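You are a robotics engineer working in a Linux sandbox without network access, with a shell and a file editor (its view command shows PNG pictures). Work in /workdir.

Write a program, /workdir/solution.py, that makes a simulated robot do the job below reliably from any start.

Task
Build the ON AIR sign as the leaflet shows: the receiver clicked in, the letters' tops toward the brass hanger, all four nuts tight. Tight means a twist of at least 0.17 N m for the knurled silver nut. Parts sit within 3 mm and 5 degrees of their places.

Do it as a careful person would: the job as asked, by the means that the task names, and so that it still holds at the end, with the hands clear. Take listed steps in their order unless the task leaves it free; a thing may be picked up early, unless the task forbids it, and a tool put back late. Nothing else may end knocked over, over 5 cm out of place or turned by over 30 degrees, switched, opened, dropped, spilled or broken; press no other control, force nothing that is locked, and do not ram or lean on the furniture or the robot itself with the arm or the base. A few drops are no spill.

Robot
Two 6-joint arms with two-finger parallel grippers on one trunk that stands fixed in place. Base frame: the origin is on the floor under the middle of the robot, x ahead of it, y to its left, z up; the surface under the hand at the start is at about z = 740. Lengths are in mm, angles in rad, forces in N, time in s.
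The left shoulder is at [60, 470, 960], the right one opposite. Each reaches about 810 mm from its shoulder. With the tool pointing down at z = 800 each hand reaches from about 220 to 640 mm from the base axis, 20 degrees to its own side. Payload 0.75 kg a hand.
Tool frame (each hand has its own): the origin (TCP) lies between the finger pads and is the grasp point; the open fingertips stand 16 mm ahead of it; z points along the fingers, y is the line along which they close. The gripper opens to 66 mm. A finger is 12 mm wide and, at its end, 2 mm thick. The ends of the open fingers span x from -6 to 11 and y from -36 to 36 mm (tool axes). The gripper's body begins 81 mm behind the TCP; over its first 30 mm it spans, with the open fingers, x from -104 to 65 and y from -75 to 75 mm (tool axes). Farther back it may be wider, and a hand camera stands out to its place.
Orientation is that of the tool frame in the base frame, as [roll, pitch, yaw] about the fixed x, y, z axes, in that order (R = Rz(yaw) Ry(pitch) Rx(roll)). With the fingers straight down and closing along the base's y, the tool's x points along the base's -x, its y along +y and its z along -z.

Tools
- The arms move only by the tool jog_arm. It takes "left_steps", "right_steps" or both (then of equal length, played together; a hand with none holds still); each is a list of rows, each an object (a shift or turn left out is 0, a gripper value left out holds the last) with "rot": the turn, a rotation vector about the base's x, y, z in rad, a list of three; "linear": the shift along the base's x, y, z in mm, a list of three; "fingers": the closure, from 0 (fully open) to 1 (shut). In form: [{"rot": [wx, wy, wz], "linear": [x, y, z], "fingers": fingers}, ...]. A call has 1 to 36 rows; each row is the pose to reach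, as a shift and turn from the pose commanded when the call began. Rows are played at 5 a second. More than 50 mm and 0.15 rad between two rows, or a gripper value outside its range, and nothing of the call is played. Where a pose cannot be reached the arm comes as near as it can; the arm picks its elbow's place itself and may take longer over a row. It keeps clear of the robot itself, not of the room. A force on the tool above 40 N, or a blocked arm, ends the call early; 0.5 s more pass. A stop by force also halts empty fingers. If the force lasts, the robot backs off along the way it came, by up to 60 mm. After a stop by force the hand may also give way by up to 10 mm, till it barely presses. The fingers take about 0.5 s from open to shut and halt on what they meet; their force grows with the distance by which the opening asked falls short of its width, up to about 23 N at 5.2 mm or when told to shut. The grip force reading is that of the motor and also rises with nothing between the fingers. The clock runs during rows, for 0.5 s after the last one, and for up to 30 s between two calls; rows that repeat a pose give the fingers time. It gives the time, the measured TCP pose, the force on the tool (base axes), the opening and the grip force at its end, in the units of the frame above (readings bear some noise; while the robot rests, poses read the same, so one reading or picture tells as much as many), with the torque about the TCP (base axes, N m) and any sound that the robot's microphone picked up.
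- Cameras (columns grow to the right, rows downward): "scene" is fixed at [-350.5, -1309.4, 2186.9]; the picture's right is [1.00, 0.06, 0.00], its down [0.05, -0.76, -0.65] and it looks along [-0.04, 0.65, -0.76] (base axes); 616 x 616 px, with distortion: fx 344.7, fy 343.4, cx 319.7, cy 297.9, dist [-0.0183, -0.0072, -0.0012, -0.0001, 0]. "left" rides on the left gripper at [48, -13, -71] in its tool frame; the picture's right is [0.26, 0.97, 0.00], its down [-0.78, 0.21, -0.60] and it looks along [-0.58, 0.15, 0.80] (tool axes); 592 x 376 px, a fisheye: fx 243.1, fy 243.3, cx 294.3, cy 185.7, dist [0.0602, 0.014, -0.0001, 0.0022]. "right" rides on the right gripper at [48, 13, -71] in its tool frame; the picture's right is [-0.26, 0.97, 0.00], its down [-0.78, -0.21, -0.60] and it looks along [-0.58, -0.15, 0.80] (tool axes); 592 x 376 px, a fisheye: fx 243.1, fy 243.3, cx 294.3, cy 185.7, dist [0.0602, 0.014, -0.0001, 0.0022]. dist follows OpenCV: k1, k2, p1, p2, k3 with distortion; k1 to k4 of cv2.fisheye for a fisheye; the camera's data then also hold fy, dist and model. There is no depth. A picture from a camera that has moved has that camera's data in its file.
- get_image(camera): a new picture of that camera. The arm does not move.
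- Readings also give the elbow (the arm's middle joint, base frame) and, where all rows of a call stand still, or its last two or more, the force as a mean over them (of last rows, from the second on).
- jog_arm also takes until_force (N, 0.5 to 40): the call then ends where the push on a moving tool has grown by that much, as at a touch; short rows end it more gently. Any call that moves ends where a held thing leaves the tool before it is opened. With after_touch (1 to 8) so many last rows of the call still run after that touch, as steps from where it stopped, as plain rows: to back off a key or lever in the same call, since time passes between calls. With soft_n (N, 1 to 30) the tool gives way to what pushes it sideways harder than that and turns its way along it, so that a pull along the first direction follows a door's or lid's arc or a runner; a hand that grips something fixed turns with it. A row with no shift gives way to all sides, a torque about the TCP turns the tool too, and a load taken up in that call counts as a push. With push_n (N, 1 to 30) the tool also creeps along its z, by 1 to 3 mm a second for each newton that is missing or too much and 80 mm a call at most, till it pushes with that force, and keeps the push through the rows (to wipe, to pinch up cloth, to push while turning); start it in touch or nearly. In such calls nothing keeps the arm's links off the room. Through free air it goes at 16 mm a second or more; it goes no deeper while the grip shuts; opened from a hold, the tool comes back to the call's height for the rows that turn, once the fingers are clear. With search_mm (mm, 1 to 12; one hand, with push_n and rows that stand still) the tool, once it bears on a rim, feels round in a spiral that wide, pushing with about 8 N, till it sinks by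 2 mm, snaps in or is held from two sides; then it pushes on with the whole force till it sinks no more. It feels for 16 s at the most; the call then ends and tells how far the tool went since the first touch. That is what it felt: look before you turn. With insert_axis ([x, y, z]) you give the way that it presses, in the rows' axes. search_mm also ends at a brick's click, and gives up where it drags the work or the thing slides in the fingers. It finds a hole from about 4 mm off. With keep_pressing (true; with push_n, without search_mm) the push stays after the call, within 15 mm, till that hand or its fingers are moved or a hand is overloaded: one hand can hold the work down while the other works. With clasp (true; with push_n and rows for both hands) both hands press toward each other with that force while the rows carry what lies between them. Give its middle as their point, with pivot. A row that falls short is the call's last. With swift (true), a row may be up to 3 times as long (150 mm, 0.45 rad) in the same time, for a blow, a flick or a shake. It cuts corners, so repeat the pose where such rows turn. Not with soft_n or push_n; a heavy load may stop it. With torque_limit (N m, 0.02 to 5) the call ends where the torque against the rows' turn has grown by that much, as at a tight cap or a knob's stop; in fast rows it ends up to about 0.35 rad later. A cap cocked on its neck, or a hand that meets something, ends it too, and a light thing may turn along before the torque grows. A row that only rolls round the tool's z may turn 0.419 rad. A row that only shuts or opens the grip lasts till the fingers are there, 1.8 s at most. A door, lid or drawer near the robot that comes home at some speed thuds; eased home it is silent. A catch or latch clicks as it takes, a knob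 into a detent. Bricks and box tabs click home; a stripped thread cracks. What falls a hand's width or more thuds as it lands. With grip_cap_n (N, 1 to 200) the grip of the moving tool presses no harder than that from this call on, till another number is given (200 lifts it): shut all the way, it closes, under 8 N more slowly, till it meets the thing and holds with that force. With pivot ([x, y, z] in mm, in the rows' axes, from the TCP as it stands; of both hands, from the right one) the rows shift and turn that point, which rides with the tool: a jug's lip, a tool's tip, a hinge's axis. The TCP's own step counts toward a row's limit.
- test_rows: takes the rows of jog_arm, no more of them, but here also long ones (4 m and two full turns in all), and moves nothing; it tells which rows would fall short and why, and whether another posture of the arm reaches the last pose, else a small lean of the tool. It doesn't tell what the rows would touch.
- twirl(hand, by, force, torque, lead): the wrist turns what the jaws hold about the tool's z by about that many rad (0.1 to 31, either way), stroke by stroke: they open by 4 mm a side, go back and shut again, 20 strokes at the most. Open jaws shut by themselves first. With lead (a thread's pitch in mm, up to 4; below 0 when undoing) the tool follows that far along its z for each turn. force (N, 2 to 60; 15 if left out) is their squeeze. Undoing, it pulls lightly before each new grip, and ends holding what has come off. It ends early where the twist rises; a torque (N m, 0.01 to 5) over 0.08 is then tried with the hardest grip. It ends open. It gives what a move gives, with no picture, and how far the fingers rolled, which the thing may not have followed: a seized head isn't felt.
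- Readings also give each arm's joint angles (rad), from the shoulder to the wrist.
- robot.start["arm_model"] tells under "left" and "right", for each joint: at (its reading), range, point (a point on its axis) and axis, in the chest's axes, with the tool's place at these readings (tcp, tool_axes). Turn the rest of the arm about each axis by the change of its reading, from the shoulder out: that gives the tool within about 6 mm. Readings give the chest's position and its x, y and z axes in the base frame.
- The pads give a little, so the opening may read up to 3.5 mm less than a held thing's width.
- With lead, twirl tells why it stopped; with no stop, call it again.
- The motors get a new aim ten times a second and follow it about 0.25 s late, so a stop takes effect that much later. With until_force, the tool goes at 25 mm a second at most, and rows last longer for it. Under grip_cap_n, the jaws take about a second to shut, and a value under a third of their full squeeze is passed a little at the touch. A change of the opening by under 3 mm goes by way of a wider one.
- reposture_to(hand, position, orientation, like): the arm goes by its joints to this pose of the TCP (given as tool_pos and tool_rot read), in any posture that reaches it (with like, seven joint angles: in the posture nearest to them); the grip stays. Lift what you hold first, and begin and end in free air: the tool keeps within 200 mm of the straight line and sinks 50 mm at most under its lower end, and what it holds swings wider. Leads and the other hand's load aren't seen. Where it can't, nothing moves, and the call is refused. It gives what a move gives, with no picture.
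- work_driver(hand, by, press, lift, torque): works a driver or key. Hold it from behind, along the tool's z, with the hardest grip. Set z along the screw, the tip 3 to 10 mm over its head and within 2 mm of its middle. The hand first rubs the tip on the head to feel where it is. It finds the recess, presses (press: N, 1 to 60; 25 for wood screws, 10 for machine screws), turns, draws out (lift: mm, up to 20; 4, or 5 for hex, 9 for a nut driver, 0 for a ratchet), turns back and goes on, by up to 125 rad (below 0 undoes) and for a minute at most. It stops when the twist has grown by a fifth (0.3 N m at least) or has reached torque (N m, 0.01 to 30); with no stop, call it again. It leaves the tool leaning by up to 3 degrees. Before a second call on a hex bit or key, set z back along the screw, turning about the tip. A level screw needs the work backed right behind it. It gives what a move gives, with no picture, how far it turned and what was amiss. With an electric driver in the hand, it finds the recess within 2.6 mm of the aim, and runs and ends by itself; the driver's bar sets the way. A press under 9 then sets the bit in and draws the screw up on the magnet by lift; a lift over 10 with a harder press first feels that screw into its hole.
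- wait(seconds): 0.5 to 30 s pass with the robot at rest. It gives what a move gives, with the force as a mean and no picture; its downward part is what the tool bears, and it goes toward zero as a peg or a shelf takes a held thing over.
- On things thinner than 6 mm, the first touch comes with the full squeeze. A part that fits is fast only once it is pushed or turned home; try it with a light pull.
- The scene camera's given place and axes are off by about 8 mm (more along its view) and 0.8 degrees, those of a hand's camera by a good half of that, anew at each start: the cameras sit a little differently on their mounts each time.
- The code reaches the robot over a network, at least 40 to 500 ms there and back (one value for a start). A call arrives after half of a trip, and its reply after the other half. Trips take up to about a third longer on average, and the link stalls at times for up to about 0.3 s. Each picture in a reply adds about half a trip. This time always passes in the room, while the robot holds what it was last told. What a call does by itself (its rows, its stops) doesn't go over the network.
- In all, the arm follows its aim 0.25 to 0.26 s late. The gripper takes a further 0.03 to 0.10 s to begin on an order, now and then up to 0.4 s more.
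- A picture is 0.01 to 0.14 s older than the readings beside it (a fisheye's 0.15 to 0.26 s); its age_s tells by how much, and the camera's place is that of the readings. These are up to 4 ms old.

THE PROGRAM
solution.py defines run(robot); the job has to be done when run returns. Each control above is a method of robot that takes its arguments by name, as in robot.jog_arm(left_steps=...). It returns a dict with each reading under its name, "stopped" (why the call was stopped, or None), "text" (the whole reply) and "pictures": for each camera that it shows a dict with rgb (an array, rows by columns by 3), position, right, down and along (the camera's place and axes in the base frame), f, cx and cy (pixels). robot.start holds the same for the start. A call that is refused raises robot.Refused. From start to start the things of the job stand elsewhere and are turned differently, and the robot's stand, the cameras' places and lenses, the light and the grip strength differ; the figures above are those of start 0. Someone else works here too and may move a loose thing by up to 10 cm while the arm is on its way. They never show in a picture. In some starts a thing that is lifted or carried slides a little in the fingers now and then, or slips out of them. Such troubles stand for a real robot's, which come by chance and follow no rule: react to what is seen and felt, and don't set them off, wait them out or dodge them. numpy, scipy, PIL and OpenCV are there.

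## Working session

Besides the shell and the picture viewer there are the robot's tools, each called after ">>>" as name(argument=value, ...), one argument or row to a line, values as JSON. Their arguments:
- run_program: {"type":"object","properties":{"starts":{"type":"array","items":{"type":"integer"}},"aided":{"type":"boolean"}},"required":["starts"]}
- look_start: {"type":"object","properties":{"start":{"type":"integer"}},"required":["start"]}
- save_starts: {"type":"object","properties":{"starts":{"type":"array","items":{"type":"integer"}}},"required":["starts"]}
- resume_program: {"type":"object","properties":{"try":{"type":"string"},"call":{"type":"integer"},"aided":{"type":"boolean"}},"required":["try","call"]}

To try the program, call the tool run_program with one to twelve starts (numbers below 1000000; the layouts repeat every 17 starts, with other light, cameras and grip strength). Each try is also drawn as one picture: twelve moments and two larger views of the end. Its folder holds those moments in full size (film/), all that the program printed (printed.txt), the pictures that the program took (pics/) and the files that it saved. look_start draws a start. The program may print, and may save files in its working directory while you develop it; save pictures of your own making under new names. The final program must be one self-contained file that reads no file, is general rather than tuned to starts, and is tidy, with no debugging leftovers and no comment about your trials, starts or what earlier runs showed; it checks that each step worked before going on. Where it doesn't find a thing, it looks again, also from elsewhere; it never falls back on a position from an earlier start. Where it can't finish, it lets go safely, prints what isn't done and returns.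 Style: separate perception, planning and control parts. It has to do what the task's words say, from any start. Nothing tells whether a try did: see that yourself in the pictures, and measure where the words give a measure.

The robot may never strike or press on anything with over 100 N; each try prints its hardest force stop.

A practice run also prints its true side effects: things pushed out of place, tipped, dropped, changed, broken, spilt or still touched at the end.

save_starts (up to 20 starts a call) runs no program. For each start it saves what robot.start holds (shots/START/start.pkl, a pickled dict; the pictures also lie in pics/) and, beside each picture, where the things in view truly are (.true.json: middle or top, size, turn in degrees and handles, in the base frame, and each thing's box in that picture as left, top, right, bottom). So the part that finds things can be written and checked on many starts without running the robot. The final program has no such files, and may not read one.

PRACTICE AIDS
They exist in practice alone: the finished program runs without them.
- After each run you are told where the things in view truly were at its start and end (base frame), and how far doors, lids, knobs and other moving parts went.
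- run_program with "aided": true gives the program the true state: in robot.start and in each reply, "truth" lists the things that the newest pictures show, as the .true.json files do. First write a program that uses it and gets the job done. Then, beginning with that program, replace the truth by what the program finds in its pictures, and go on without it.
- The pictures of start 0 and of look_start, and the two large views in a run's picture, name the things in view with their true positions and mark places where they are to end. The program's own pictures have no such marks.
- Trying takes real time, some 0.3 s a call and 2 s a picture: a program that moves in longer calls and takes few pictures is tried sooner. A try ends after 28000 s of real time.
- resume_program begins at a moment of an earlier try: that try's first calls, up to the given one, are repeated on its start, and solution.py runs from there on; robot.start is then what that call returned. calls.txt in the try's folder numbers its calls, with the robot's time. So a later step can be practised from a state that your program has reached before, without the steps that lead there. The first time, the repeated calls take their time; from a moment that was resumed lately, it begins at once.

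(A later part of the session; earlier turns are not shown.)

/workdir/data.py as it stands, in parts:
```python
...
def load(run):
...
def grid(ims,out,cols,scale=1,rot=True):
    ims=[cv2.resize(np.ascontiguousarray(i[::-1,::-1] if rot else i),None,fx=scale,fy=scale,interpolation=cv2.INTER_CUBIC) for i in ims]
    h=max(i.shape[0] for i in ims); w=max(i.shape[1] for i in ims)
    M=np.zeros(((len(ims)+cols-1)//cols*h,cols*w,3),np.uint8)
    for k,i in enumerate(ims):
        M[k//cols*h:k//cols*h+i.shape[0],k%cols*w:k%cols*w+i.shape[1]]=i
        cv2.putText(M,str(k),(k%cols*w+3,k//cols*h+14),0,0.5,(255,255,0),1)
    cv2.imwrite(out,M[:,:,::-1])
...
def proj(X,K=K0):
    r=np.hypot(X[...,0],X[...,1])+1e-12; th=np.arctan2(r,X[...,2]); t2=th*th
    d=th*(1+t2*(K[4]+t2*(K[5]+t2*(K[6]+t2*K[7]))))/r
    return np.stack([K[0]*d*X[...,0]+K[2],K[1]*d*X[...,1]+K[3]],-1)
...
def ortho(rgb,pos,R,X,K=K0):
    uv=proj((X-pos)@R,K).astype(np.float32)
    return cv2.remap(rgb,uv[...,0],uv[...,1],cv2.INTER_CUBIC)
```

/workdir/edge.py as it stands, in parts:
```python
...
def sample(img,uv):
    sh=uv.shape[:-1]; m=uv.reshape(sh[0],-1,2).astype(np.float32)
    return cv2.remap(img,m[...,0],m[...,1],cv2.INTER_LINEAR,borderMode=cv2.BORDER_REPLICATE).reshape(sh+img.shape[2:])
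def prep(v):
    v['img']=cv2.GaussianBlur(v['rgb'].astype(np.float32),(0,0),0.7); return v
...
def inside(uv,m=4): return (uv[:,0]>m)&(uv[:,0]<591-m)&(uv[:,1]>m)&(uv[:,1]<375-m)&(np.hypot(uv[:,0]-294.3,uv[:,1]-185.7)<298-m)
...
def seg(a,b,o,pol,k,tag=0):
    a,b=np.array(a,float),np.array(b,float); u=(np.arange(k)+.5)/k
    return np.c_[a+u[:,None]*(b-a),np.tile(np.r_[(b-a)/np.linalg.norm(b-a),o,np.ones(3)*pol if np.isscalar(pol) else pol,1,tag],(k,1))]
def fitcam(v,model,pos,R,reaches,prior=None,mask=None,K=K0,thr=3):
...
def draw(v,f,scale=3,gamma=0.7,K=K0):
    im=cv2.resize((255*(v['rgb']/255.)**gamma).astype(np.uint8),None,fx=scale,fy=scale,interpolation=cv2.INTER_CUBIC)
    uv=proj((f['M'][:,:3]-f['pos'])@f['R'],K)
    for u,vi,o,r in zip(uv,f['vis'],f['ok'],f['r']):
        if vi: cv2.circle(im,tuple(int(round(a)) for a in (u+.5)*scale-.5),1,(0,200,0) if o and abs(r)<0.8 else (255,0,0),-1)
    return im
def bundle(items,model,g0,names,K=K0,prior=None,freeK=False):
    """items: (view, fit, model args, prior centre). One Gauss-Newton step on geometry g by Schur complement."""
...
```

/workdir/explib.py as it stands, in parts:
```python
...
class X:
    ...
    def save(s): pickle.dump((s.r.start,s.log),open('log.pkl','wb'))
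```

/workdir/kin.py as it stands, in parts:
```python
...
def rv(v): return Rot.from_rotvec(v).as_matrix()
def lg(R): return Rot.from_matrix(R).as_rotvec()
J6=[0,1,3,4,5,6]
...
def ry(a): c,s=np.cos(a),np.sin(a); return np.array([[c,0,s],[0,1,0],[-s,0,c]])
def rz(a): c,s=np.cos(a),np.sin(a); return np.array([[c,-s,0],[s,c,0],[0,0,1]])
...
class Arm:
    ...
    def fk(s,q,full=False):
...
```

View /workdir/tmp/a.png

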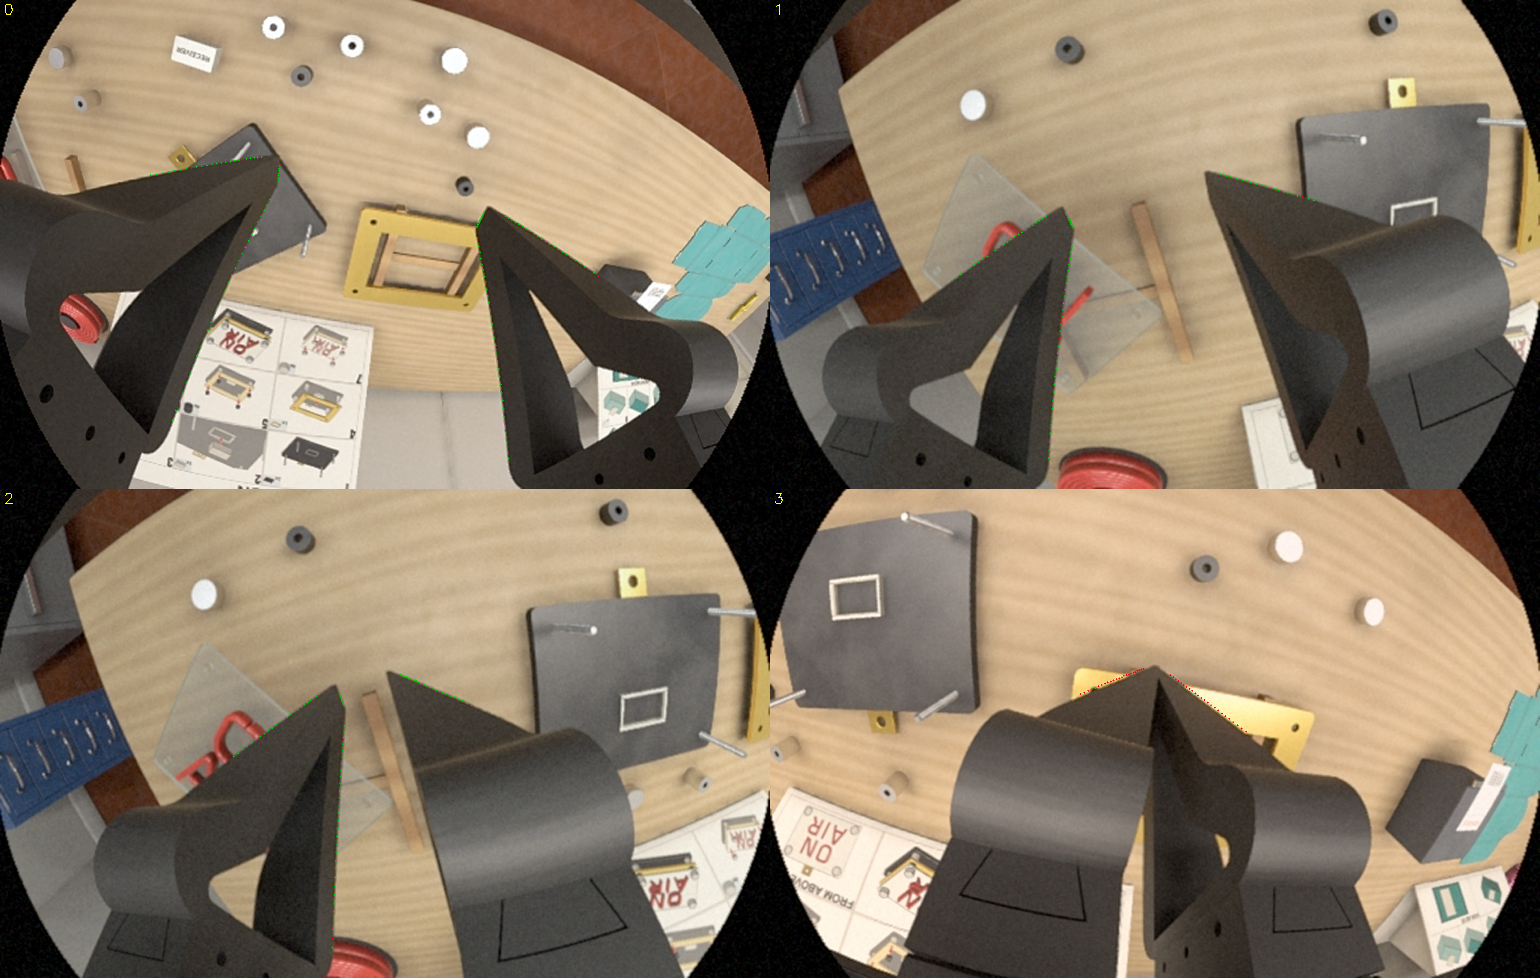

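```bash
cd /workdir
cat > board.py <<'E'
from edge import *
import json,sys
np.set_printoptions(precision=2,suppress=True,linewidth=200)
MOUNT=pickle.load(open('tmp/mounts.pkl','rb'))
HULLS=[[(-1.1,0,16.3),(9,0,16.3),(-.5,2,16.3),(9,2,16.3),(-26.5,7.3,-54),(20,5.8,-40),(20,27,-40),(-20,27,-50),(20,7.6,-58),(-24,7.8,-59)],
       [(19,5.8,-38),(19,27,-38),(25,6.5,-45),(25,28,-45),(28.5,7,-53),(28.5,29,-53),(26,8,-61),(26,30,-61),(10,7,-55),(10,28,-55)],
       [(-26,7.3,-55),(23,7.5,-58),(23,31,-58),(-26,30,-55),(-20,8,-70),(23,8,-72),(23,32,-72),(-20,30,-70)]]
def fmask(p,R,gap,grow=3):
    m=np.zeros((376,592),np.uint8); u=np.linspace(0,1,7)[:,None,None,None]
    for s in (-1,1):
        for H in HULLS:
            P=np.array(H,float); P[:,1]=s*(P[:,1]+gap/2)
            uv=proj((P[None,:,None]*u+P[None,None,:]*(1-u)-p)@R)
            for i in range(len(P)):
                for j in range(i):
                    for k in range(j):
                        cv2.fillPoly(m,[np.round(np.vstack([uv[:,i,j],uv[:,k,i],uv[:,j,k]])).astype(np.int32)],1)
    return cv2.dilate(m,cv2.getStructuringElement(cv2.MORPH_ELLIPSE,(2*grow+1,)*2)) if grow else m
_m={}
def setup(v,s):
    prep(v); p,R=MOUNT[s,v['h']]; A=Arm(v['h']); tp,tR=v['tp'],v['tR']
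    v['mp'],v['mR']=p,R; v['cp'],v['cR']=tp+tR@p,tR@R; key=(s,v['h'],round(v['gap']))
    if key not in _m: _m[key]=fmask(p,R,v['gap'])
    v['mask']=_m[key]; return v
GB=dict(a=100,b=75,t=9,sa=84,sb=59,sh=69,sr=3,ox=26,oy=16,ix=23,iy=13,oz=14,cx=0,cy=0,hx=12,hy=99,hz=2)
def rect(a,b,z,pol,k,cut,tag,c=(0,0),sg=1):
    return [seg(np.r_[c,z]+np.array(p),np.r_[c,z]+np.array(q),np.array(o)*sg,pol,n,tag) for p,q,o,n in (((-a+cut,b,0),(a-cut,b,0),(0,1,0),k[0]),((-a+cut,-b,0),(a-cut,-b,0),(0,-1,0),k[0]),((a,-b+cut,0),(a,b-cut,0),(1,0,0),k[1]),((-a,-b+cut,0),(-a,b-cut,0),(-1,0,0),k[1]))]
def facing(m,pos): 
    d=pos-m[:,:3]; return (d*m[:,6:9]).sum(1)/np.linalg.norm(d,axis=1)
def circle(c,r,pol,k,tag,sg=1):
    a=np.arange(k)*2*np.pi/k; o=np.c_[np.cos(a),np.sin(a),0*a]
    return np.c_[np.array(c)+r*o,-o[:,1],o[:,0],0*a,o*sg,np.tile(np.ones(3)*pol,(k,1)),np.ones(k),np.full(k,tag)]
def sides(c,r,z0,z1,pos,pol,k,tag):
    d=pos[:2]-c; L=np.hypot(*d); d=d/L; cs=min(r/L,1); sn=np.sqrt(1-cs*cs); out=[]
    for s in (-1,1):
        o=cs*d+s*sn*np.array([-d[1],d[0]]); m=seg(np.r_[c+r*o,z0],np.r_[c+r*o,z1],np.r_[o,0],pol,k,tag); m[:,12]=L>8*r; out.append(m)
    return out
def board(g,pos,level=2):
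    out=[]; WOOD=np.array([.5,.35,.15])
    for m in rect(g['a'],g['b'],g['t'],WOOD,(36,28),9,0): m[:,12]=facing(m,pos)<0.03; out.append(m)
    for m in rect(g['a'],g['b'],0,WOOD,(36,28),9,1): m[:,12]=facing(m,pos)>0.03; m[:,8]=-1; out.append(m)
    if level>=1:
        for m in rect(g['ox'],g['oy'],g['oz'],-1/3,(10,6),2,2,(g['cx'],g['cy'])): m[:,12]=facing(m,pos)<0.03; out.append(m)
        for m in rect(g['ox'],g['oy'],g['t'],-1/3,(10,6),2,2,(g['cx'],g['cy'])): m[:,12]=facing(m,pos)>0.03; out.append(m)
        for m in rect(g['ix'],g['iy'],g['oz'],-1/3,(10,6),4,3,(g['cx'],g['cy']),-1): m[:,12]=facing(m,pos)<0.03; out.append(m)
        for m in rect(g['ix'],g['iy'],g['t'],-1/3,(10,6),4,3,(g['cx'],g['cy']),-1): m[:,12]=facing(m,pos)>0.03; out.append(m)
    if level>=2:
        for x in (-1,1):
            for y in (-1,1):
                c=np.array([x*g['sa'],y*g['sb']]); out+=sides(c,g['sr'],g['t']+5,g['sh']-4,pos,0,10,4)
                m=circle(np.r_[c,g['sh']],g.get('tr',2.2),0,12,5); m[:,12]=facing(m,pos)<-.2; out.append(m)
    return np.vstack(out)
def objframe(t,z=740,off=(0,0,0)):
    R=rz(np.radians(t['yaw'])); return np.r_[t['centre'][:2],z]-R@off,R
def coarse(v,mod,p,R,PR=None):
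    c=[]
    for a in (-.06,-.03,0,.03,.06):
        for b in (-.06,-.03,0,.03,.06):
            c.append(fitcam(v,mod,p,R@rv([a,b,0]),[12,7,4,2],[6]*3+[.05]*3,v['mask']))
    return max(c,key=lambda f:f['good'])
if __name__=='__main__':
    V=[]
    for s in (3,6,10,16):
        st,W=load(f'003_start{s}'); T={t['name']:t for t in st['truth']}
        o,Ro=objframe(T['studded back board'],off=(0,12,0))
        for v in W:
            setup(v,s); v['p0'],v['R0']=(v['cp']-o)@Ro,Ro.T@v['cR']; v['s']=s
            uv=proj((board(GB,v['p0'],0)[:,:3]-v['p0'])@v['R0']); vis=inside(uv)&(sample(v['mask'],uv[:,None])[:,0]==0)
            if vis.mean()>.55 and v['gap']>60 and np.linalg.norm(v['p0'])<350:
                v['f']=f=coarse(v,lambda pos:board(GB,pos,0),v['p0'],v['R0'])
                print(s,v['h'],f['good'],f['vis'].sum(),f['pos']-v['p0'],np.degrees(Ro@lg(f['R']@v['R0'].T)))
                if f['good']>.6*f['vis'].sum(): V.append(v)
    pickle.dump(V,open('tmp/bv.pkl','wb'))
    ims=[]
    for v in V[:40:10]:
        xs=np.arange(-115,115,.3); ys=np.arange(110,-90,-.3); X=np.stack(np.broadcast_arrays(xs[None],ys[:,None],9),-1)
        im=ortho(v['rgb'],v['f']['pos'],v['f']['R'],X)
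        for a in range(-110,111,10):
            for b in range(-80,101,10): cv2.circle(im,(int((a+115)/.3),int((110-b)/.3)),1,(255,0,0) if a*b==0 else (0,255,0),-1)
        ims.append(im)
    grid(ims,'tmp/a.png',2,1,False)
E
time python3 board.py
```

```text
3 right 108 124 [-3.14 -3.79 -0.51] [ 1.98  1.55 -2.56]
3 right 93 115 [-4.47 -6.93  0.1 ] [ 1.78  1.58 -3.13]
3 right 104 108 [ 0.28 -3.51 -0.42] [ 1.9   1.64 -2.09]
3 right 109 110 [ 0.09 -2.99 -1.01] [ 2.05  1.28 -3.23]
3 right 120 128 [-0.98 -2.26 -1.78] [ 2.31  2.16 -1.98]
3 right 100 103 [-0.83 -1.05 -2.78] [ 2.45  1.62 -2.97]
3 right 94 98 [-3.46 -3.27 -4.08] [ 2.95  2.15 -1.71]
3 right 101 102 [-1.08  0.11 -3.93] [ 2.51  1.74 -2.67]
3 right 98 101 [ 0.21 -0.   -1.14] [ 1.94  1.54 -2.51]
3 right 103 111 [-1.18 -0.14 -5.28] [ 2.49  1.67 -2.  ]
3 right 123 128 [-2.1   0.54 -5.86] [ 2.32  2.21 -2.16]
3 right 113 117 [ 0.84  0.61 -1.4 ] [ 1.82  1.35 -2.87]
3 left 66 68 [-0.24 -2.32 -0.74] [ 0.17  0.64 -3.43]
3 left 108 108 [ 1.95 -3.   -2.82] [ 0.96 -0.3  -3.29]
3 left 111 112 [ 3.37 -3.33 -2.16] [ 0.52  0.15 -3.35]
3 left 108 108 [ 4.53 -4.18 -1.43] [ 0.56  0.57 -3.2 ]
3 left 103 112 [ 2.66 -2.93 -0.33] [ 1.22  0.31 -3.01]
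3 left 103 104 [ 1.93 -0.25 -2.03] [ 1.15 -0.1  -3.23]
3 left 86 104 [ 1.82  3.29 -4.42] [ 0.13 -1.19 -3.32]
3 left 103 113 [ 1.68 -0.2  -2.39] [ 1.43 -0.38 -3.15]
3 left 108 120 [ 1.38 -0.54 -2.89] [ 1.58 -0.98 -2.8 ]
3 left 112 124 [ 2.13  3.05 -4.34] [ 0.94 -0.85 -3.16]
6 right 92 93 [2.35 5.14 0.53] [0.45 2.48 0.36]
6 right 125 128 [ 7.25  3.99 -4.56] [-0.16  2.17  0.15]
6 right 101 113 [ 7.48  2.96 -2.67] [-0.27  2.5   0.57]
6 right 119 123 [ 7.28  1.66 -2.56] [0.03 2.22 0.87]
6 right 113 114 [ 6.47  4.13 -1.58] [0.36 2.31 0.94]
6 right 96 97 [ 7.33  3.18 -2.44] [-0.23  2.42  0.33]
6 right 103 107 [ 5.78  5.37 -1.31] [-0.47  2.7   0.04]
6 right 108 113 [ 6.16  3.09 -0.58] [0.42 2.26 0.44]
6 right 94 97 [ 7.    3.31 -1.63] [-0.16  2.48  0.46]
6 right 77 88 [ 7.58  4.35 -2.7 ] [-0.04  2.76 -0.12]
6 right 93 94 [ 6.53  2.39 -1.99] [0.37 2.32 0.39]
6 right 89 100 [ 7.84  3.53 -3.5 ] [0.31 2.6  0.16]
6 right 127 128 [ 9.77  5.77 -3.92] [-0.72  2.35 -0.83]
6 left 114 115 [ 6.76 -3.   -3.25] [ 2.22 -2.17 -0.95]
6 left 112 114 [ 5.4  -0.31 -0.99] [ 1.22 -2.02 -2.33]
6 left 98 99 [ 5.68 -1.67 -4.03] [ 2.05 -2.16 -1.33]
6 left 103 106 [ 4.28 -2.26 -4.41] [ 2.21 -2.26 -2.06]
6 left 101 102 [ 3.73 -2.26 -4.59] [ 1.52 -2.54 -1.72]
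6 left 103 105 [ 4.29 -0.45 -3.31] [ 1.34 -2.1  -1.67]
6 left 117 120 [ 4.57  0.29 -2.24] [ 1.22 -2.06 -1.26]
6 left 81 99 [ 2.9  -3.31 -9.63] [ 1.98 -2.06 -1.39]
6 left 89 100 [ 2.6  -5.68 -8.51] [ 1.65 -2.72 -1.91]
10 right 125 128 [ 5.61  5.31 -9.19] [-1.56  1.5  -0.85]
10 right 70 92 [ 4.2   7.83 -6.18] [-0.88  2.8  -0.08]
10 right 89 90 [ 5.73  5.59 -7.61] [-1.67  1.63 -0.37]
10 right 108 114 [ 3.75  5.18 -5.88] [-0.86  2.11 -0.4 ]
10 right 106 112 [ 4.29  8.87 -5.5 ] [-1.97  1.17 -1.73]
10 right 107 111 [ 2.33  1.39 -2.63] [-1.2   1.55 -0.27]
10 right 87 91 [ 5.41  6.21 -6.44] [-1.21  2.27 -0.76]
10 right 71 82 [ 4.36  4.55 -5.64] [-1.65  1.56 -1.72]
10 right 86 89 [ 3.63  4.5  -2.89] [-1.58  2.25 -0.27]
10 right 85 95 [ 5.71  4.05 -5.6 ] [-1.27  1.65 -1.04]
10 right 127 128 [ 6.76  6.92 -4.82] [-1.62  1.31 -1.67]
10 right 102 108 [ 1.62  2.74 -1.89] [-0.77  2.46 -0.18]
10 left 93 97 [ 2.23 -5.51 -6.8 ] [-1.2  -2.25  0.14]
10 left 82 85 [ 3.18 -5.26 -5.85] [-1.57 -1.85  0.06]
10 left 123 128 [ 6.01 -5.82 -5.55] [-0.81 -2.14  0.62]
10 left 114 115 [ 4.33 -6.55 -4.13] [-2.68 -0.88 -1.05]
10 left 91 95 [ 4.15 -6.21 -5.89] [-1.8  -1.99 -0.16]
10 left 123 125 [ 1.5 -4.4 -5.3] [-2.32 -1.6  -0.2 ]
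10 left 93 96 [ 3.5  -5.58 -4.29] [-2.07 -1.68 -0.43]
10 left 108 120 [ 2.97 -4.83 -2.6 ] [-1.41 -1.53  0.18]
10 left 101 106 [ 1.71 -6.11 -3.55] [-0.85 -2.18  0.57]
10 left 102 103 [ 4.73 -7.73 -3.28] [-1.38 -1.57 -0.25]
16 right 113 126 [ 1.04  0.98 -5.92] [-1.09 -1.79  1.65]
16 right 99 104 [-0.36  3.3  -7.35] [-1.03 -2.46  1.62]
16 right 116 123 [-0.37  0.51 -5.65] [-0.98 -1.71  2.4 ]
16 right 109 118 [-1.81  0.97 -8.61] [-0.47 -2.51  1.86]
16 right 118 128 [ 0.01 -0.86 -4.91] [-0.94 -1.33  2.56]
16 right 82 107 [-1.17 -0.99 -5.72] [-0.5  -1.67  2.32]
16 right 95 97 [-1.43 -4.39 -4.25] [-0.31 -0.64  2.48]
16 right 75 97 [-1.24 -1.32 -5.8 ] [-0.56 -1.92  2.42]
16 right 73 93 [-0.38 -1.72 -5.04] [-0.68 -1.33  2.62]
16 right 92 114 [ 0.57 -0.54 -4.52] [-0.76 -1.96  2.06]
16 right 121 128 [ 1.6  -1.37 -3.3 ] [-0.9  -1.04  2.67]
16 right 105 128 [ 1.96 -1.99 -3.66] [-0.55 -1.58  1.86]
16 left 75 78 [-2.29 -0.27 -2.95] [-2.06 -0.27  0.54]
16 left 104 105 [-0.43 -0.98 -5.77] [-2.37  1.06 -0.57]
16 left 107 122 [-0.93  1.95 -6.31] [-2.47  0.07 -0.11]
16 left 110 115 [-1.88  1.98 -6.49] [-2.32 -0.45  0.26]
16 left 104 106 [-0.74 -0.54 -4.4 ] [-2.35  0.44 -0.18]
16 left 110 124 [-0.22  0.04 -4.18] [-2.4  -0.66  0.48]
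16 left 111 118 [-1.04 -0.64 -2.8 ] [-2.14 -0.05  0.34]
16 left 78 79 [-1.88  2.69 -3.86] [-1.74 -1.04  0.13]
16 left 106 117 [-3.03 -0.85  0.43] [-1.54  0.81  0.33]
16 left 111 113 [-2.03  0.05 -2.03] [-1.72  0.31 -0.11]
16 left 106 118 [ 0.89  0.91 -0.64] [-1.94 -0.53  0.43]
real	0m39.677s
user	0m38.007s
sys	0m1.196s
```

View /workdir/tmp/a.png

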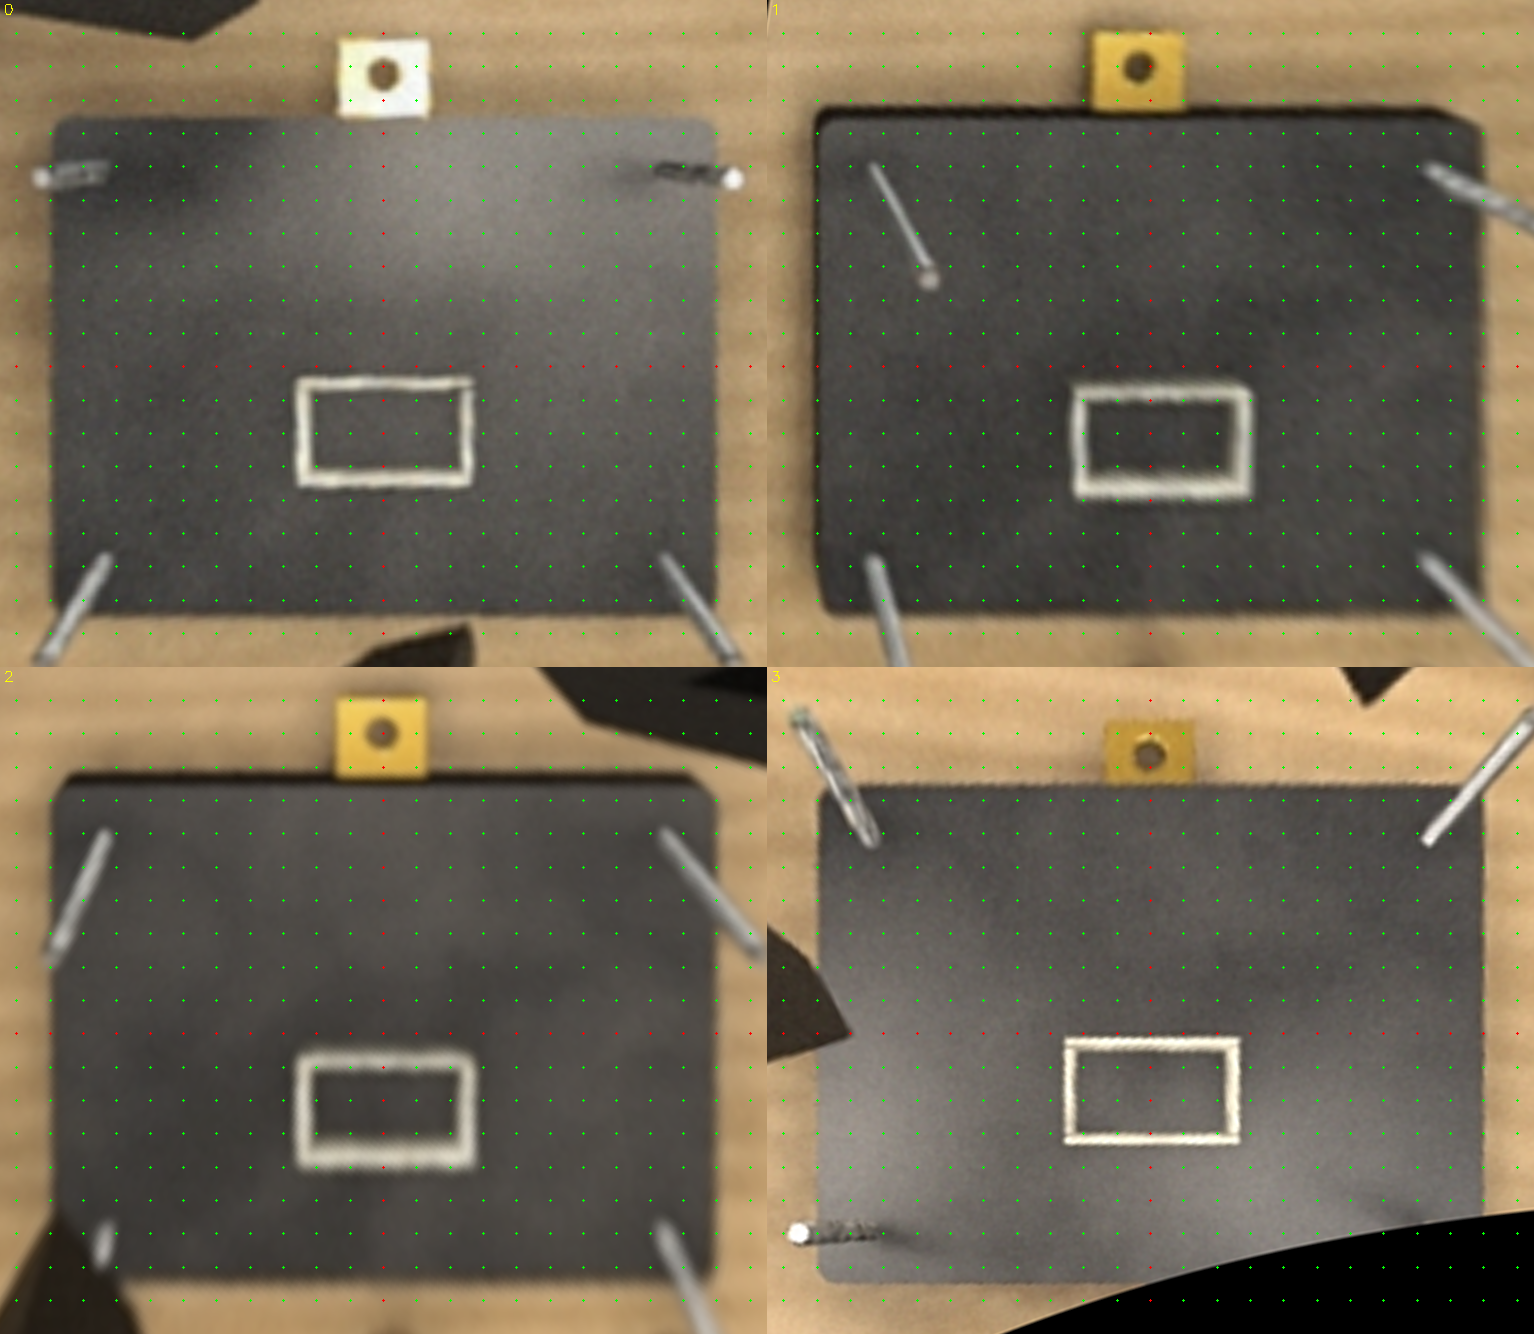

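```bash
cd /workdir; cat > board2.py <<'E'
from board import *
V=pickle.load(open('tmp/bv.pkl','rb'))
GB.update(cy=-20,oz=12,tr=2.2)
K=K0.copy()
for it in range(10):
    items=[]
    for v in V:
        v['f']=f=fitcam(v,lambda pos:board(GB,pos),v['f']['pos'],v['f']['R'],[4,2] if it<3 else [2,2],None,v['mask'],K); items.append((v,f,(),(f['pos'],f['R'])))
    names=['b','t','sa','sb','sh','sr','ox','oy','ix','iy','oz','cx','cy']
    x,sd=bundle(items,board,GB,names,K)
    for k,d in zip(names,x): GB[k]+=1.3*d
    if it%3==0: print({k:round(float(GB[k]),2) for k in names},np.mean([v['f']['good']/v['f']['vis'].sum() for v in V]).round(2))
print(sd)
for s in (3,6,10,16):
    for h in ('left','right'):
        its=[i for i in items if i[0]['s']==s and i[0]['h']==h]
        x,sd=bundle(its,board,GB,[],K,freeK=True); print(s,h,x*[1,1,1,1,100],sd*[1,1,1,1,100],[np.mean(np.concatenate([i[1]['r'][(i[1]['M'][:,13]==t)&i[1]['ok']&(abs(i[1]['r'])<1.2)] for i in its])).round(2).item() for t in range(6)])
pickle.dump(V,open('tmp/bv2.pkl','wb'))
grid([draw(v,v['f'],2) for v in V[5:70:18]],'tmp/a.png',2,0.7,False)
E
time python3 board2.py
```

```text
{'b': 75.0, 't': 9.76, 'sa': 84.03, 'sb': 59.01, 'sh': 69.63, 'sr': 2.94, 'ox': 25.82, 'oy': 15.48, 'ix': 22.94, 'iy': 13.37, 'oz': 14.15, 'cx': -0.06, 'cy': -19.49} 0.68
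{'b': 75.01, 't': 10.86, 'sa': 84.07, 'sb': 59.02, 'sh': 70.6, 'sr': 2.84, 'ox': 25.68, 'oy': 15.07, 'ix': 22.84, 'iy': 13.44, 'oz': 16.43, 'cx': -0.09, 'cy': -19.0} 0.74
{'b': 75.01, 't': 11.2, 'sa': 84.1, 'sb': 59.02, 'sh': 70.95, 'sr': 2.79, 'ox': 25.67, 'oy': 15.11, 'ix': 22.81, 'iy': 13.4, 'oz': 17.04, 'cx': -0.09, 'cy': -18.8} 0.75
{'b': 75.0, 't': 11.43, 'sa': 84.13, 'sb': 59.03, 'sh': 71.13, 'sr': 2.75, 'ox': 25.67, 'oy': 15.27, 'ix': 22.78, 'iy': 13.28, 'oz': 17.39, 'cx': -0.1, 'cy': -18.57} 0.75
[0.01 0.09 0.02 0.02 0.1  0.01 0.02 0.02 0.02 0.02 0.08 0.02 0.02]
3 left [-0.    0.15 -0.28 -0.75  0.02] [0.47 0.47 0.83 1.01 0.18] [0.0, -0.07, -0.02, 0.02, -0.17, 0.16]
3 right [-0.68 -0.57  1.15 -0.97 -0.24] [0.35 0.37 0.73 0.75 0.14] [0.0, 0.0, -0.02, -0.04, -0.08, -0.05]
6 left [-0.39 -0.29 -1.07 -1.83  0.16] [0.46 0.43 0.85 1.07 0.17] [0.01, 0.04, 0.14, 0.15, -0.19, 0.02]
6 right [-0.04 -0.02  0.16 -0.01 -0.03] [0.56 0.55 0.73 0.91 0.1 ] [0.02, 0.02, 0.09, 0.07, -0.16, -0.27]
10 left [ 0.97  1.09 -1.07  0.49  0.08] [0.57 0.55 0.82 1.1  0.13] [0.02, 0.23, 0.17, 0.1, -0.13, -0.26]
10 right [-0.2  -0.22  0.1   0.22 -0.19] [0.4  0.43 0.72 0.77 0.15] [0.01, 0.07, 0.23, 0.11, -0.01, 0.11]
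16 left [ 0.4   0.17 -0.2   0.04  0.16] [0.44 0.46 0.7  0.86 0.11] [0.03, -0.02, -0.23, -0.11, -0.09, -0.29]
16 right [-1.27 -1.39 -0.77 -1.69  0.22] [0.34 0.38 0.63 0.77 0.15] [-0.01, 0.03, -0.02, -0.08, -0.12, 0.14]
real	0m44.389s
user	0m42.562s
sys	0m1.236s
```

View /workdir/tmp/a.png

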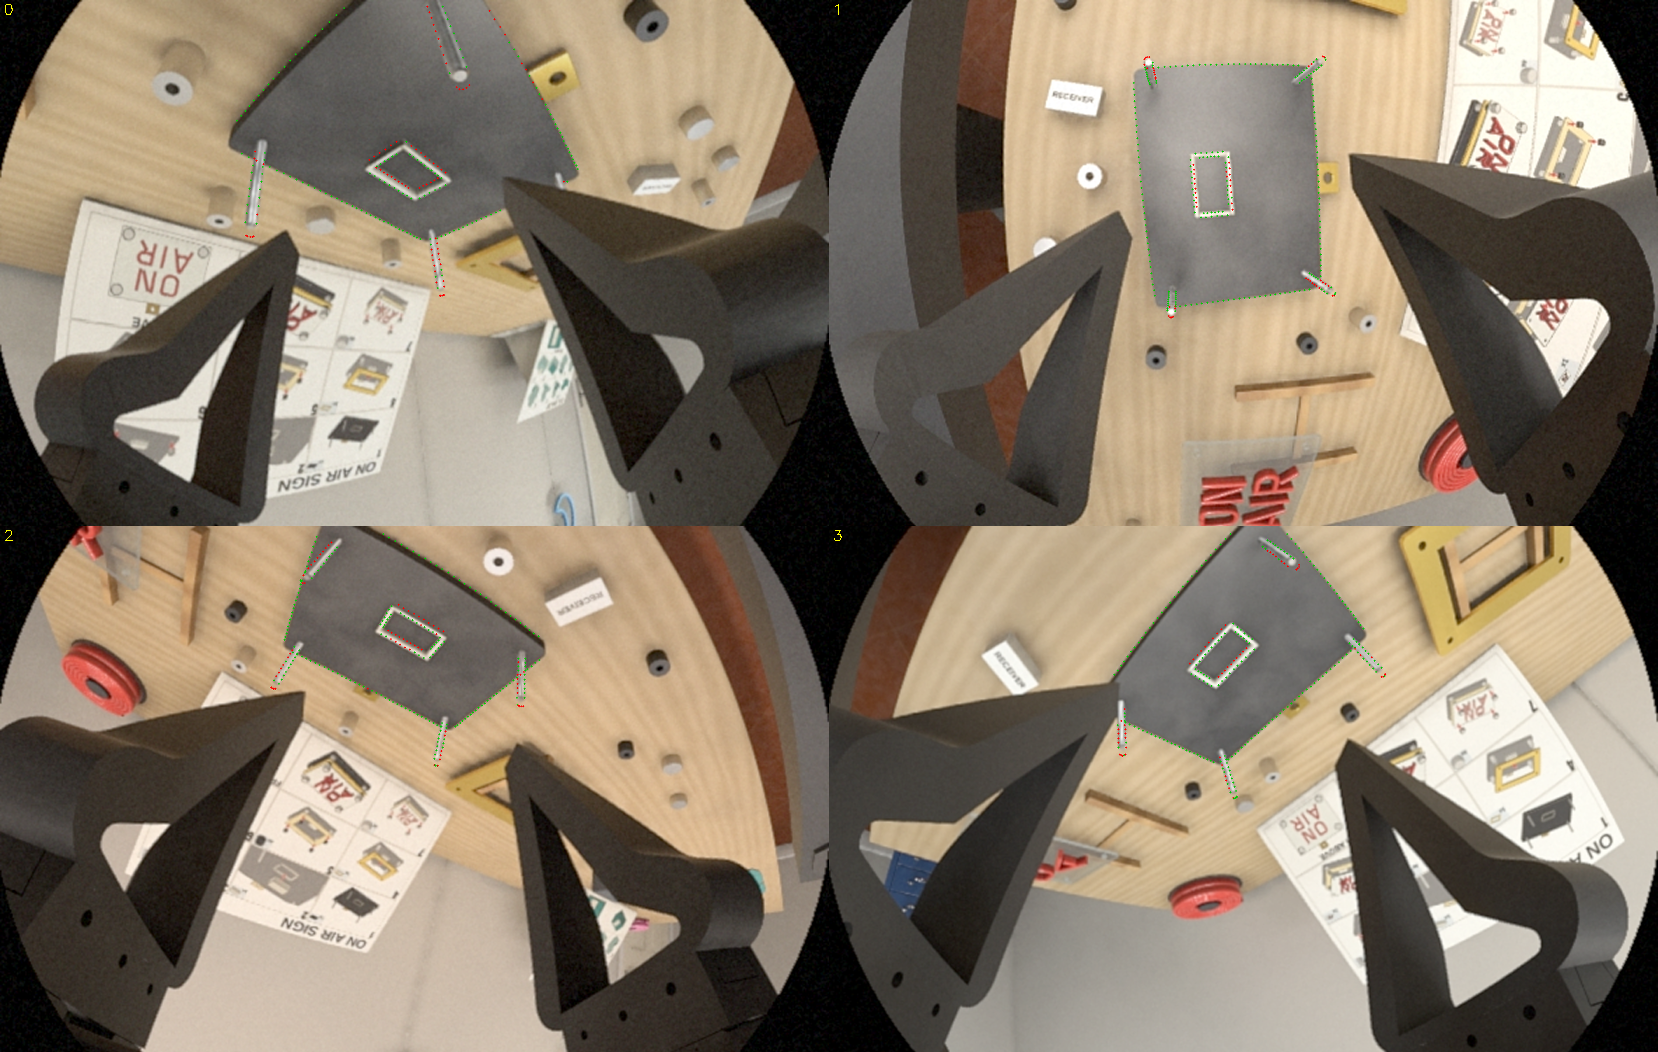

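```bash
cd /workdir; sed -i "s/GB.update(cy=-20,oz=12,tr=2.2)/GB.update(cy=-18,oz=18,tr=2.2,t=12,sh=69,ox=25.6,oy=15.6,ix=22.8,iy=12.8)/; s/range(10)/range(7)/; /^for s in (3,6,10,16):/,/x,sd=bundle(its/d" board2.py; python3 board2.py
cat > an2.py <<'E'
from board import *
from scipy.optimize import least_squares
V=pickle.load(open('tmp/bv2.pkl','rb'))
def gtorque(A,q):
    p,R,J=A.fk(q,True); w=p-A.L3*R[:,2]; e=A.base+rz(A.s*q[0])@ry(q[1])@[60,0,300]
    Jv,ax=J[:3].T,J[3:].T; t=np.zeros(6)
    for m,c,n in ((.9,(A.base+e)/2,2),(.8,(e+w)/2,3),(.9,(w+p)/2,6)):
        t[:n]+=(Jv+np.cross(ax,c-p))[:n,2]*-9.81*m/1000
    return t
def model(mode,x,A,v):
    q=v['q'].copy(); tp,tR=v['tp'],v['tR']; p,R,J=A.fk(q,True); d=np.zeros(6)
    if 'J' in mode: d+=J@x[:6]
    if 'G' in mode: d+=J@(gtorque(A,q)*x[6:12]/[1,5,3,1,1,1])
    if 'B' in mode: d+=np.r_[x[12:15]*100,x[15:18]]
    if 'T' in mode: d+=np.r_[R@x[18:21]*100,R@x[21:24]]
    if 'H' in mode: Rh=rz(A.s*q[0]); d+=np.r_[Rh@x[24:27]*100,Rh@x[27:30]]
    return tp+d[:3],rv(d[3:])@tR
for mode in ('J','B','H','JG','JGT','JB','JGB','JGBTH'):
  print(mode); allr=[]
  for s in (3,6,10,16):
    W=[v for v in V if v['s']==s]; st=pickle.load(open(f'runs/003_start{s}/log.pkl','rb'))[0]; o,Ro=objframe(st['truth'][0],off=(0,12,0))
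    def f(x,raw=False):
        oo=o+np.r_[x[0:2],0]; RR=rz(x[2])@Ro; r=[]; rr=[]
        for v in W:
            k=v['h']=='left'; p,R=model(mode,x[3+30*k:33+30*k],Arm(v['h']),v)
            cp,cR=oo+RR@v['f']['pos'],RR@v['f']['R']; Rt=cR@v['mR'].T; pt=cp-Rt@v['mp']
            e=np.r_[pt-p,np.degrees(lg(Rt@R.T))]; rr.append(e); r+=list(e/[.7,.7,.7,.15,.15,.15])
        return np.array(rr) if raw else np.r_[r,x[:3]/[.3,.3,.005],x[3:]/.04]
    x=np.zeros(63)
    for i in range(2):
        r=f(x); Jx=np.array([(f(x+e*1e-5)-r)/1e-5 for e in np.eye(63)]).T; x-=np.linalg.lstsq(Jx,r,rcond=None)[0]
    allr.append(f(x,True))
    if mode in('JG','J'): print(s,np.degrees(x[3:15]),np.degrees(x[33:45]))
  print('  rms',np.sqrt((np.vstack(allr)**2).mean(0)))
E
python3 an2.py
```

```text
{'b': 75.0, 't': 11.6, 'sa': 84.0, 'sb': 59.0, 'sh': 68.26, 'sr': 2.96, 'ox': 25.62, 'oy': 15.62, 'ix': 22.79, 'iy': 12.86, 'oz': 17.66, 'cx': -0.02, 'cy': -18.05} 0.76
{'b': 75.0, 't': 11.23, 'sa': 83.99, 'sb': 58.97, 'sh': 66.46, 'sr': 2.86, 'ox': 25.64, 'oy': 15.62, 'ix': 22.78, 'iy': 12.92, 'oz': 17.38, 'cx': -0.07, 'cy': -18.08} 0.79
{'b': 74.99, 't': 11.26, 'sa': 84.02, 'sb': 58.95, 'sh': 66.06, 'sr': 2.82, 'ox': 25.64, 'oy': 15.62, 'ix': 22.76, 'iy': 12.92, 'oz': 17.42, 'cx': -0.07, 'cy': -18.09} 0.8
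[0.01 0.08 0.02 0.02 0.07 0.01 0.02 0.01 0.02 0.01 0.07 0.01 0.01]
J
3 [-0.67 -0.44  1.07  2.09 -1.5   1.5   0.    0.   -0.    0.   -0.   -0.  ] [-0.04  0.25 -0.32 -0.5   0.44 -3.38  0.   -0.   -0.    0.   -0.    0.  ]
6 [-1.12  0.24 -0.24  1.99  1.51 -0.76 -0.    0.    0.    0.   -0.   -0.  ] [ 1.11  0.38 -0.22 -2.9  -0.32 -1.32 -0.    0.    0.    0.    0.    0.  ]
10 [-0.83  0.72 -0.61  0.26  1.99  0.73  0.    0.    0.   -0.    0.    0.  ] [ 0.93 -1.19  2.25 -0.37 -3.64  0.37  0.   -0.    0.    0.    0.    0.  ]
16 [ 0.38 -0.11  0.86 -1.37 -1.42 -1.57 -0.   -0.    0.    0.   -0.   -0.  ] [-0.27 -0.56  1.13  1.46 -2.17 -0.69  0.    0.    0.   -0.    0.   -0.  ]
  rms [1.17 1.22 1.3  0.31 0.47 0.17]
B
  rms [1.41 1.27 1.92 0.45 0.58 0.45]
H
  rms [1.36 1.27 1.92 0.44 0.56 0.45]
JG
3 [-0.66  0.    0.41  2.06 -1.35  1.53 -0.   -0.26  0.55 -0.61 -1.12  0.  ] [-0.05  0.2  -1.21 -0.51  0.42 -3.41  0.    0.02  0.71  0.51  0.27  0.  ]
6 [-1.11  0.37 -0.37  2.    1.52 -0.77  0.   -0.07  0.06  0.44  0.35  0.  ] [ 1.11  0.24  0.8  -2.92 -0.3  -1.3   0.    0.07 -0.8   0.32  0.03  0.  ]
10 [-0.79  1.57 -2.3   0.19  2.08  0.81 -0.   -0.47  1.31 -0.52 -0.67  0.  ] [ 0.91 -2.43  0.11 -0.35 -3.73  0.31  0.    0.67  1.89  0.65 -0.11  0.  ]
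16 [ 0.41  0.37 -2.56 -1.41 -1.39 -1.49  0.   -0.29  2.65 -0.16 -0.4   0.  ] [-0.28 -1.06 -0.18  1.47 -2.19 -0.73  0.    0.26  1.12  0.77 -0.17  0.  ]
  rms [1.19 1.13 1.27 0.3  0.45 0.18]
JGT
  rms [1.1  0.99 1.22 0.21 0.43 0.14]
JB
  rms [1.04 0.88 1.16 0.28 0.44 0.12]
JGB
  rms [1.04 0.86 1.14 0.26 0.43 0.12]
JGBTH
  rms [0.83 0.6  1.06 0.15 0.39 0.11]
```

```bash
cd /workdir; cat > an3.py <<'E'
from board import *
import re
src=open('an2.py').read().split('for mode in')[0]; exec(src)
rows=[]
for s in (3,6,10,16):
    W=[v for v in V if v['s']==s]; st,log=pickle.load(open(f'runs/003_start{s}/log.pkl','rb')); o,Ro=objframe(st['truth'][0],off=(0,12,0))
    for h in ('left','right'):
        qs=[np.array(r[h+'_joint angles'])[J6] for n,k,r in log if n=='jog_arm' and h+'_steps' in k]
        for v in W:
            if v['h']==h:
                i=[i for i,q in enumerate(qs) if (q==v['q']).all()][0]; v['dq']=qs[i]-qs[i-1]
    def f(x,raw=False):
        oo=o+np.r_[x[0:2],x[15]]; RR=rz(x[2])@Ro; r=[]; rr=[]
        for v in W:
            k=v['h']=='left'; A=Arm(v['h']); p,R=model('J',x[3+6*k:9+6*k],A,v); J=A.fk(v['q'],True)[2]
            cp,cR=oo+RR@v['f']['pos'],RR@v['f']['R']; Rt=cR@v['mR'].T; pt=cp-Rt@v['mp']
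            e=np.r_[pt-p,np.degrees(lg(Rt@R.T))]; rr.append(np.degrees(np.linalg.solve(J,np.r_[pt-p,lg(Rt@R.T)]))); r+=list(e/[.7,.7,.7,.15,.15,.15])
        return np.array(rr) if raw else np.r_[r,x[:3]/[.3,.3,.005],x[3:15]/.04]
    x=np.zeros(16)
    for i in range(2):
        r=f(x); Jx=np.array([(f(x+e*1e-5)-r)/1e-5 for e in np.eye(16)]).T; x-=np.linalg.lstsq(Jx,r,rcond=None)[0]
    print(s,'dz',x[15])
    for v,e in zip(W,f(x,True)): rows.append(np.r_[e,gtorque(Arm(v['h']),v['q']),np.sign(v['dq']),v['q'],v['h']=='left',s])
D=np.array(rows); np.save('tmp/D.npy',D)
print(D[:,:6].std(0))
for j in range(6): print(j,[np.corrcoef(D[:,j],D[:,6*k+j]+1e-9*np.random.rand(len(D)))[0,1].round(2).item() for k in (1,2,3)], np.polyfit(D[:,12+j],D[:,j],1))
im=np.full((600,1500,3),255,np.uint8)
for j in range(6):
    for r in D:
        for k,(c,sc) in enumerate(((6+j,None),(18+j,None))):
            a=D[:,c]; u=(r[c]-a.min())/(np.ptp(a)+1e-9)
            cv2.circle(im,(int(250*j+10+230*u),int(150+300*k-r[j]*120)),2,(255,0,0) if r[12+j]>0 else (0,0,255),-1)
    cv2.line(im,(250*j,0),(250*j,600),(0,0,0))
cv2.imwrite('tmp/a.png',im)
E
python3 an3.py
```

```text
3 dz 5.967919491364684
6 dz -0.29163767996039025
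10 dz 4.5720014140849985
16 dz 3.708242475784277
[0.26 0.5  1.05 0.73 0.86 0.68]
0 [0.02, 0.07, 0.17] [0.02 0.02]
1 [0.12, 0.13, 0.15] [ 0.07 -0.02]
2 [-0.05, 0.07, 0.06] [0.08 0.02]
3 [-0.05, 0.07, 0.07] [ 0.05 -0.1 ]
4 [0.02, 0.08, -0.0] [0.07 0.01]
5 [-0.19, -0.16, 0.03] [-0.12  0.15]
```

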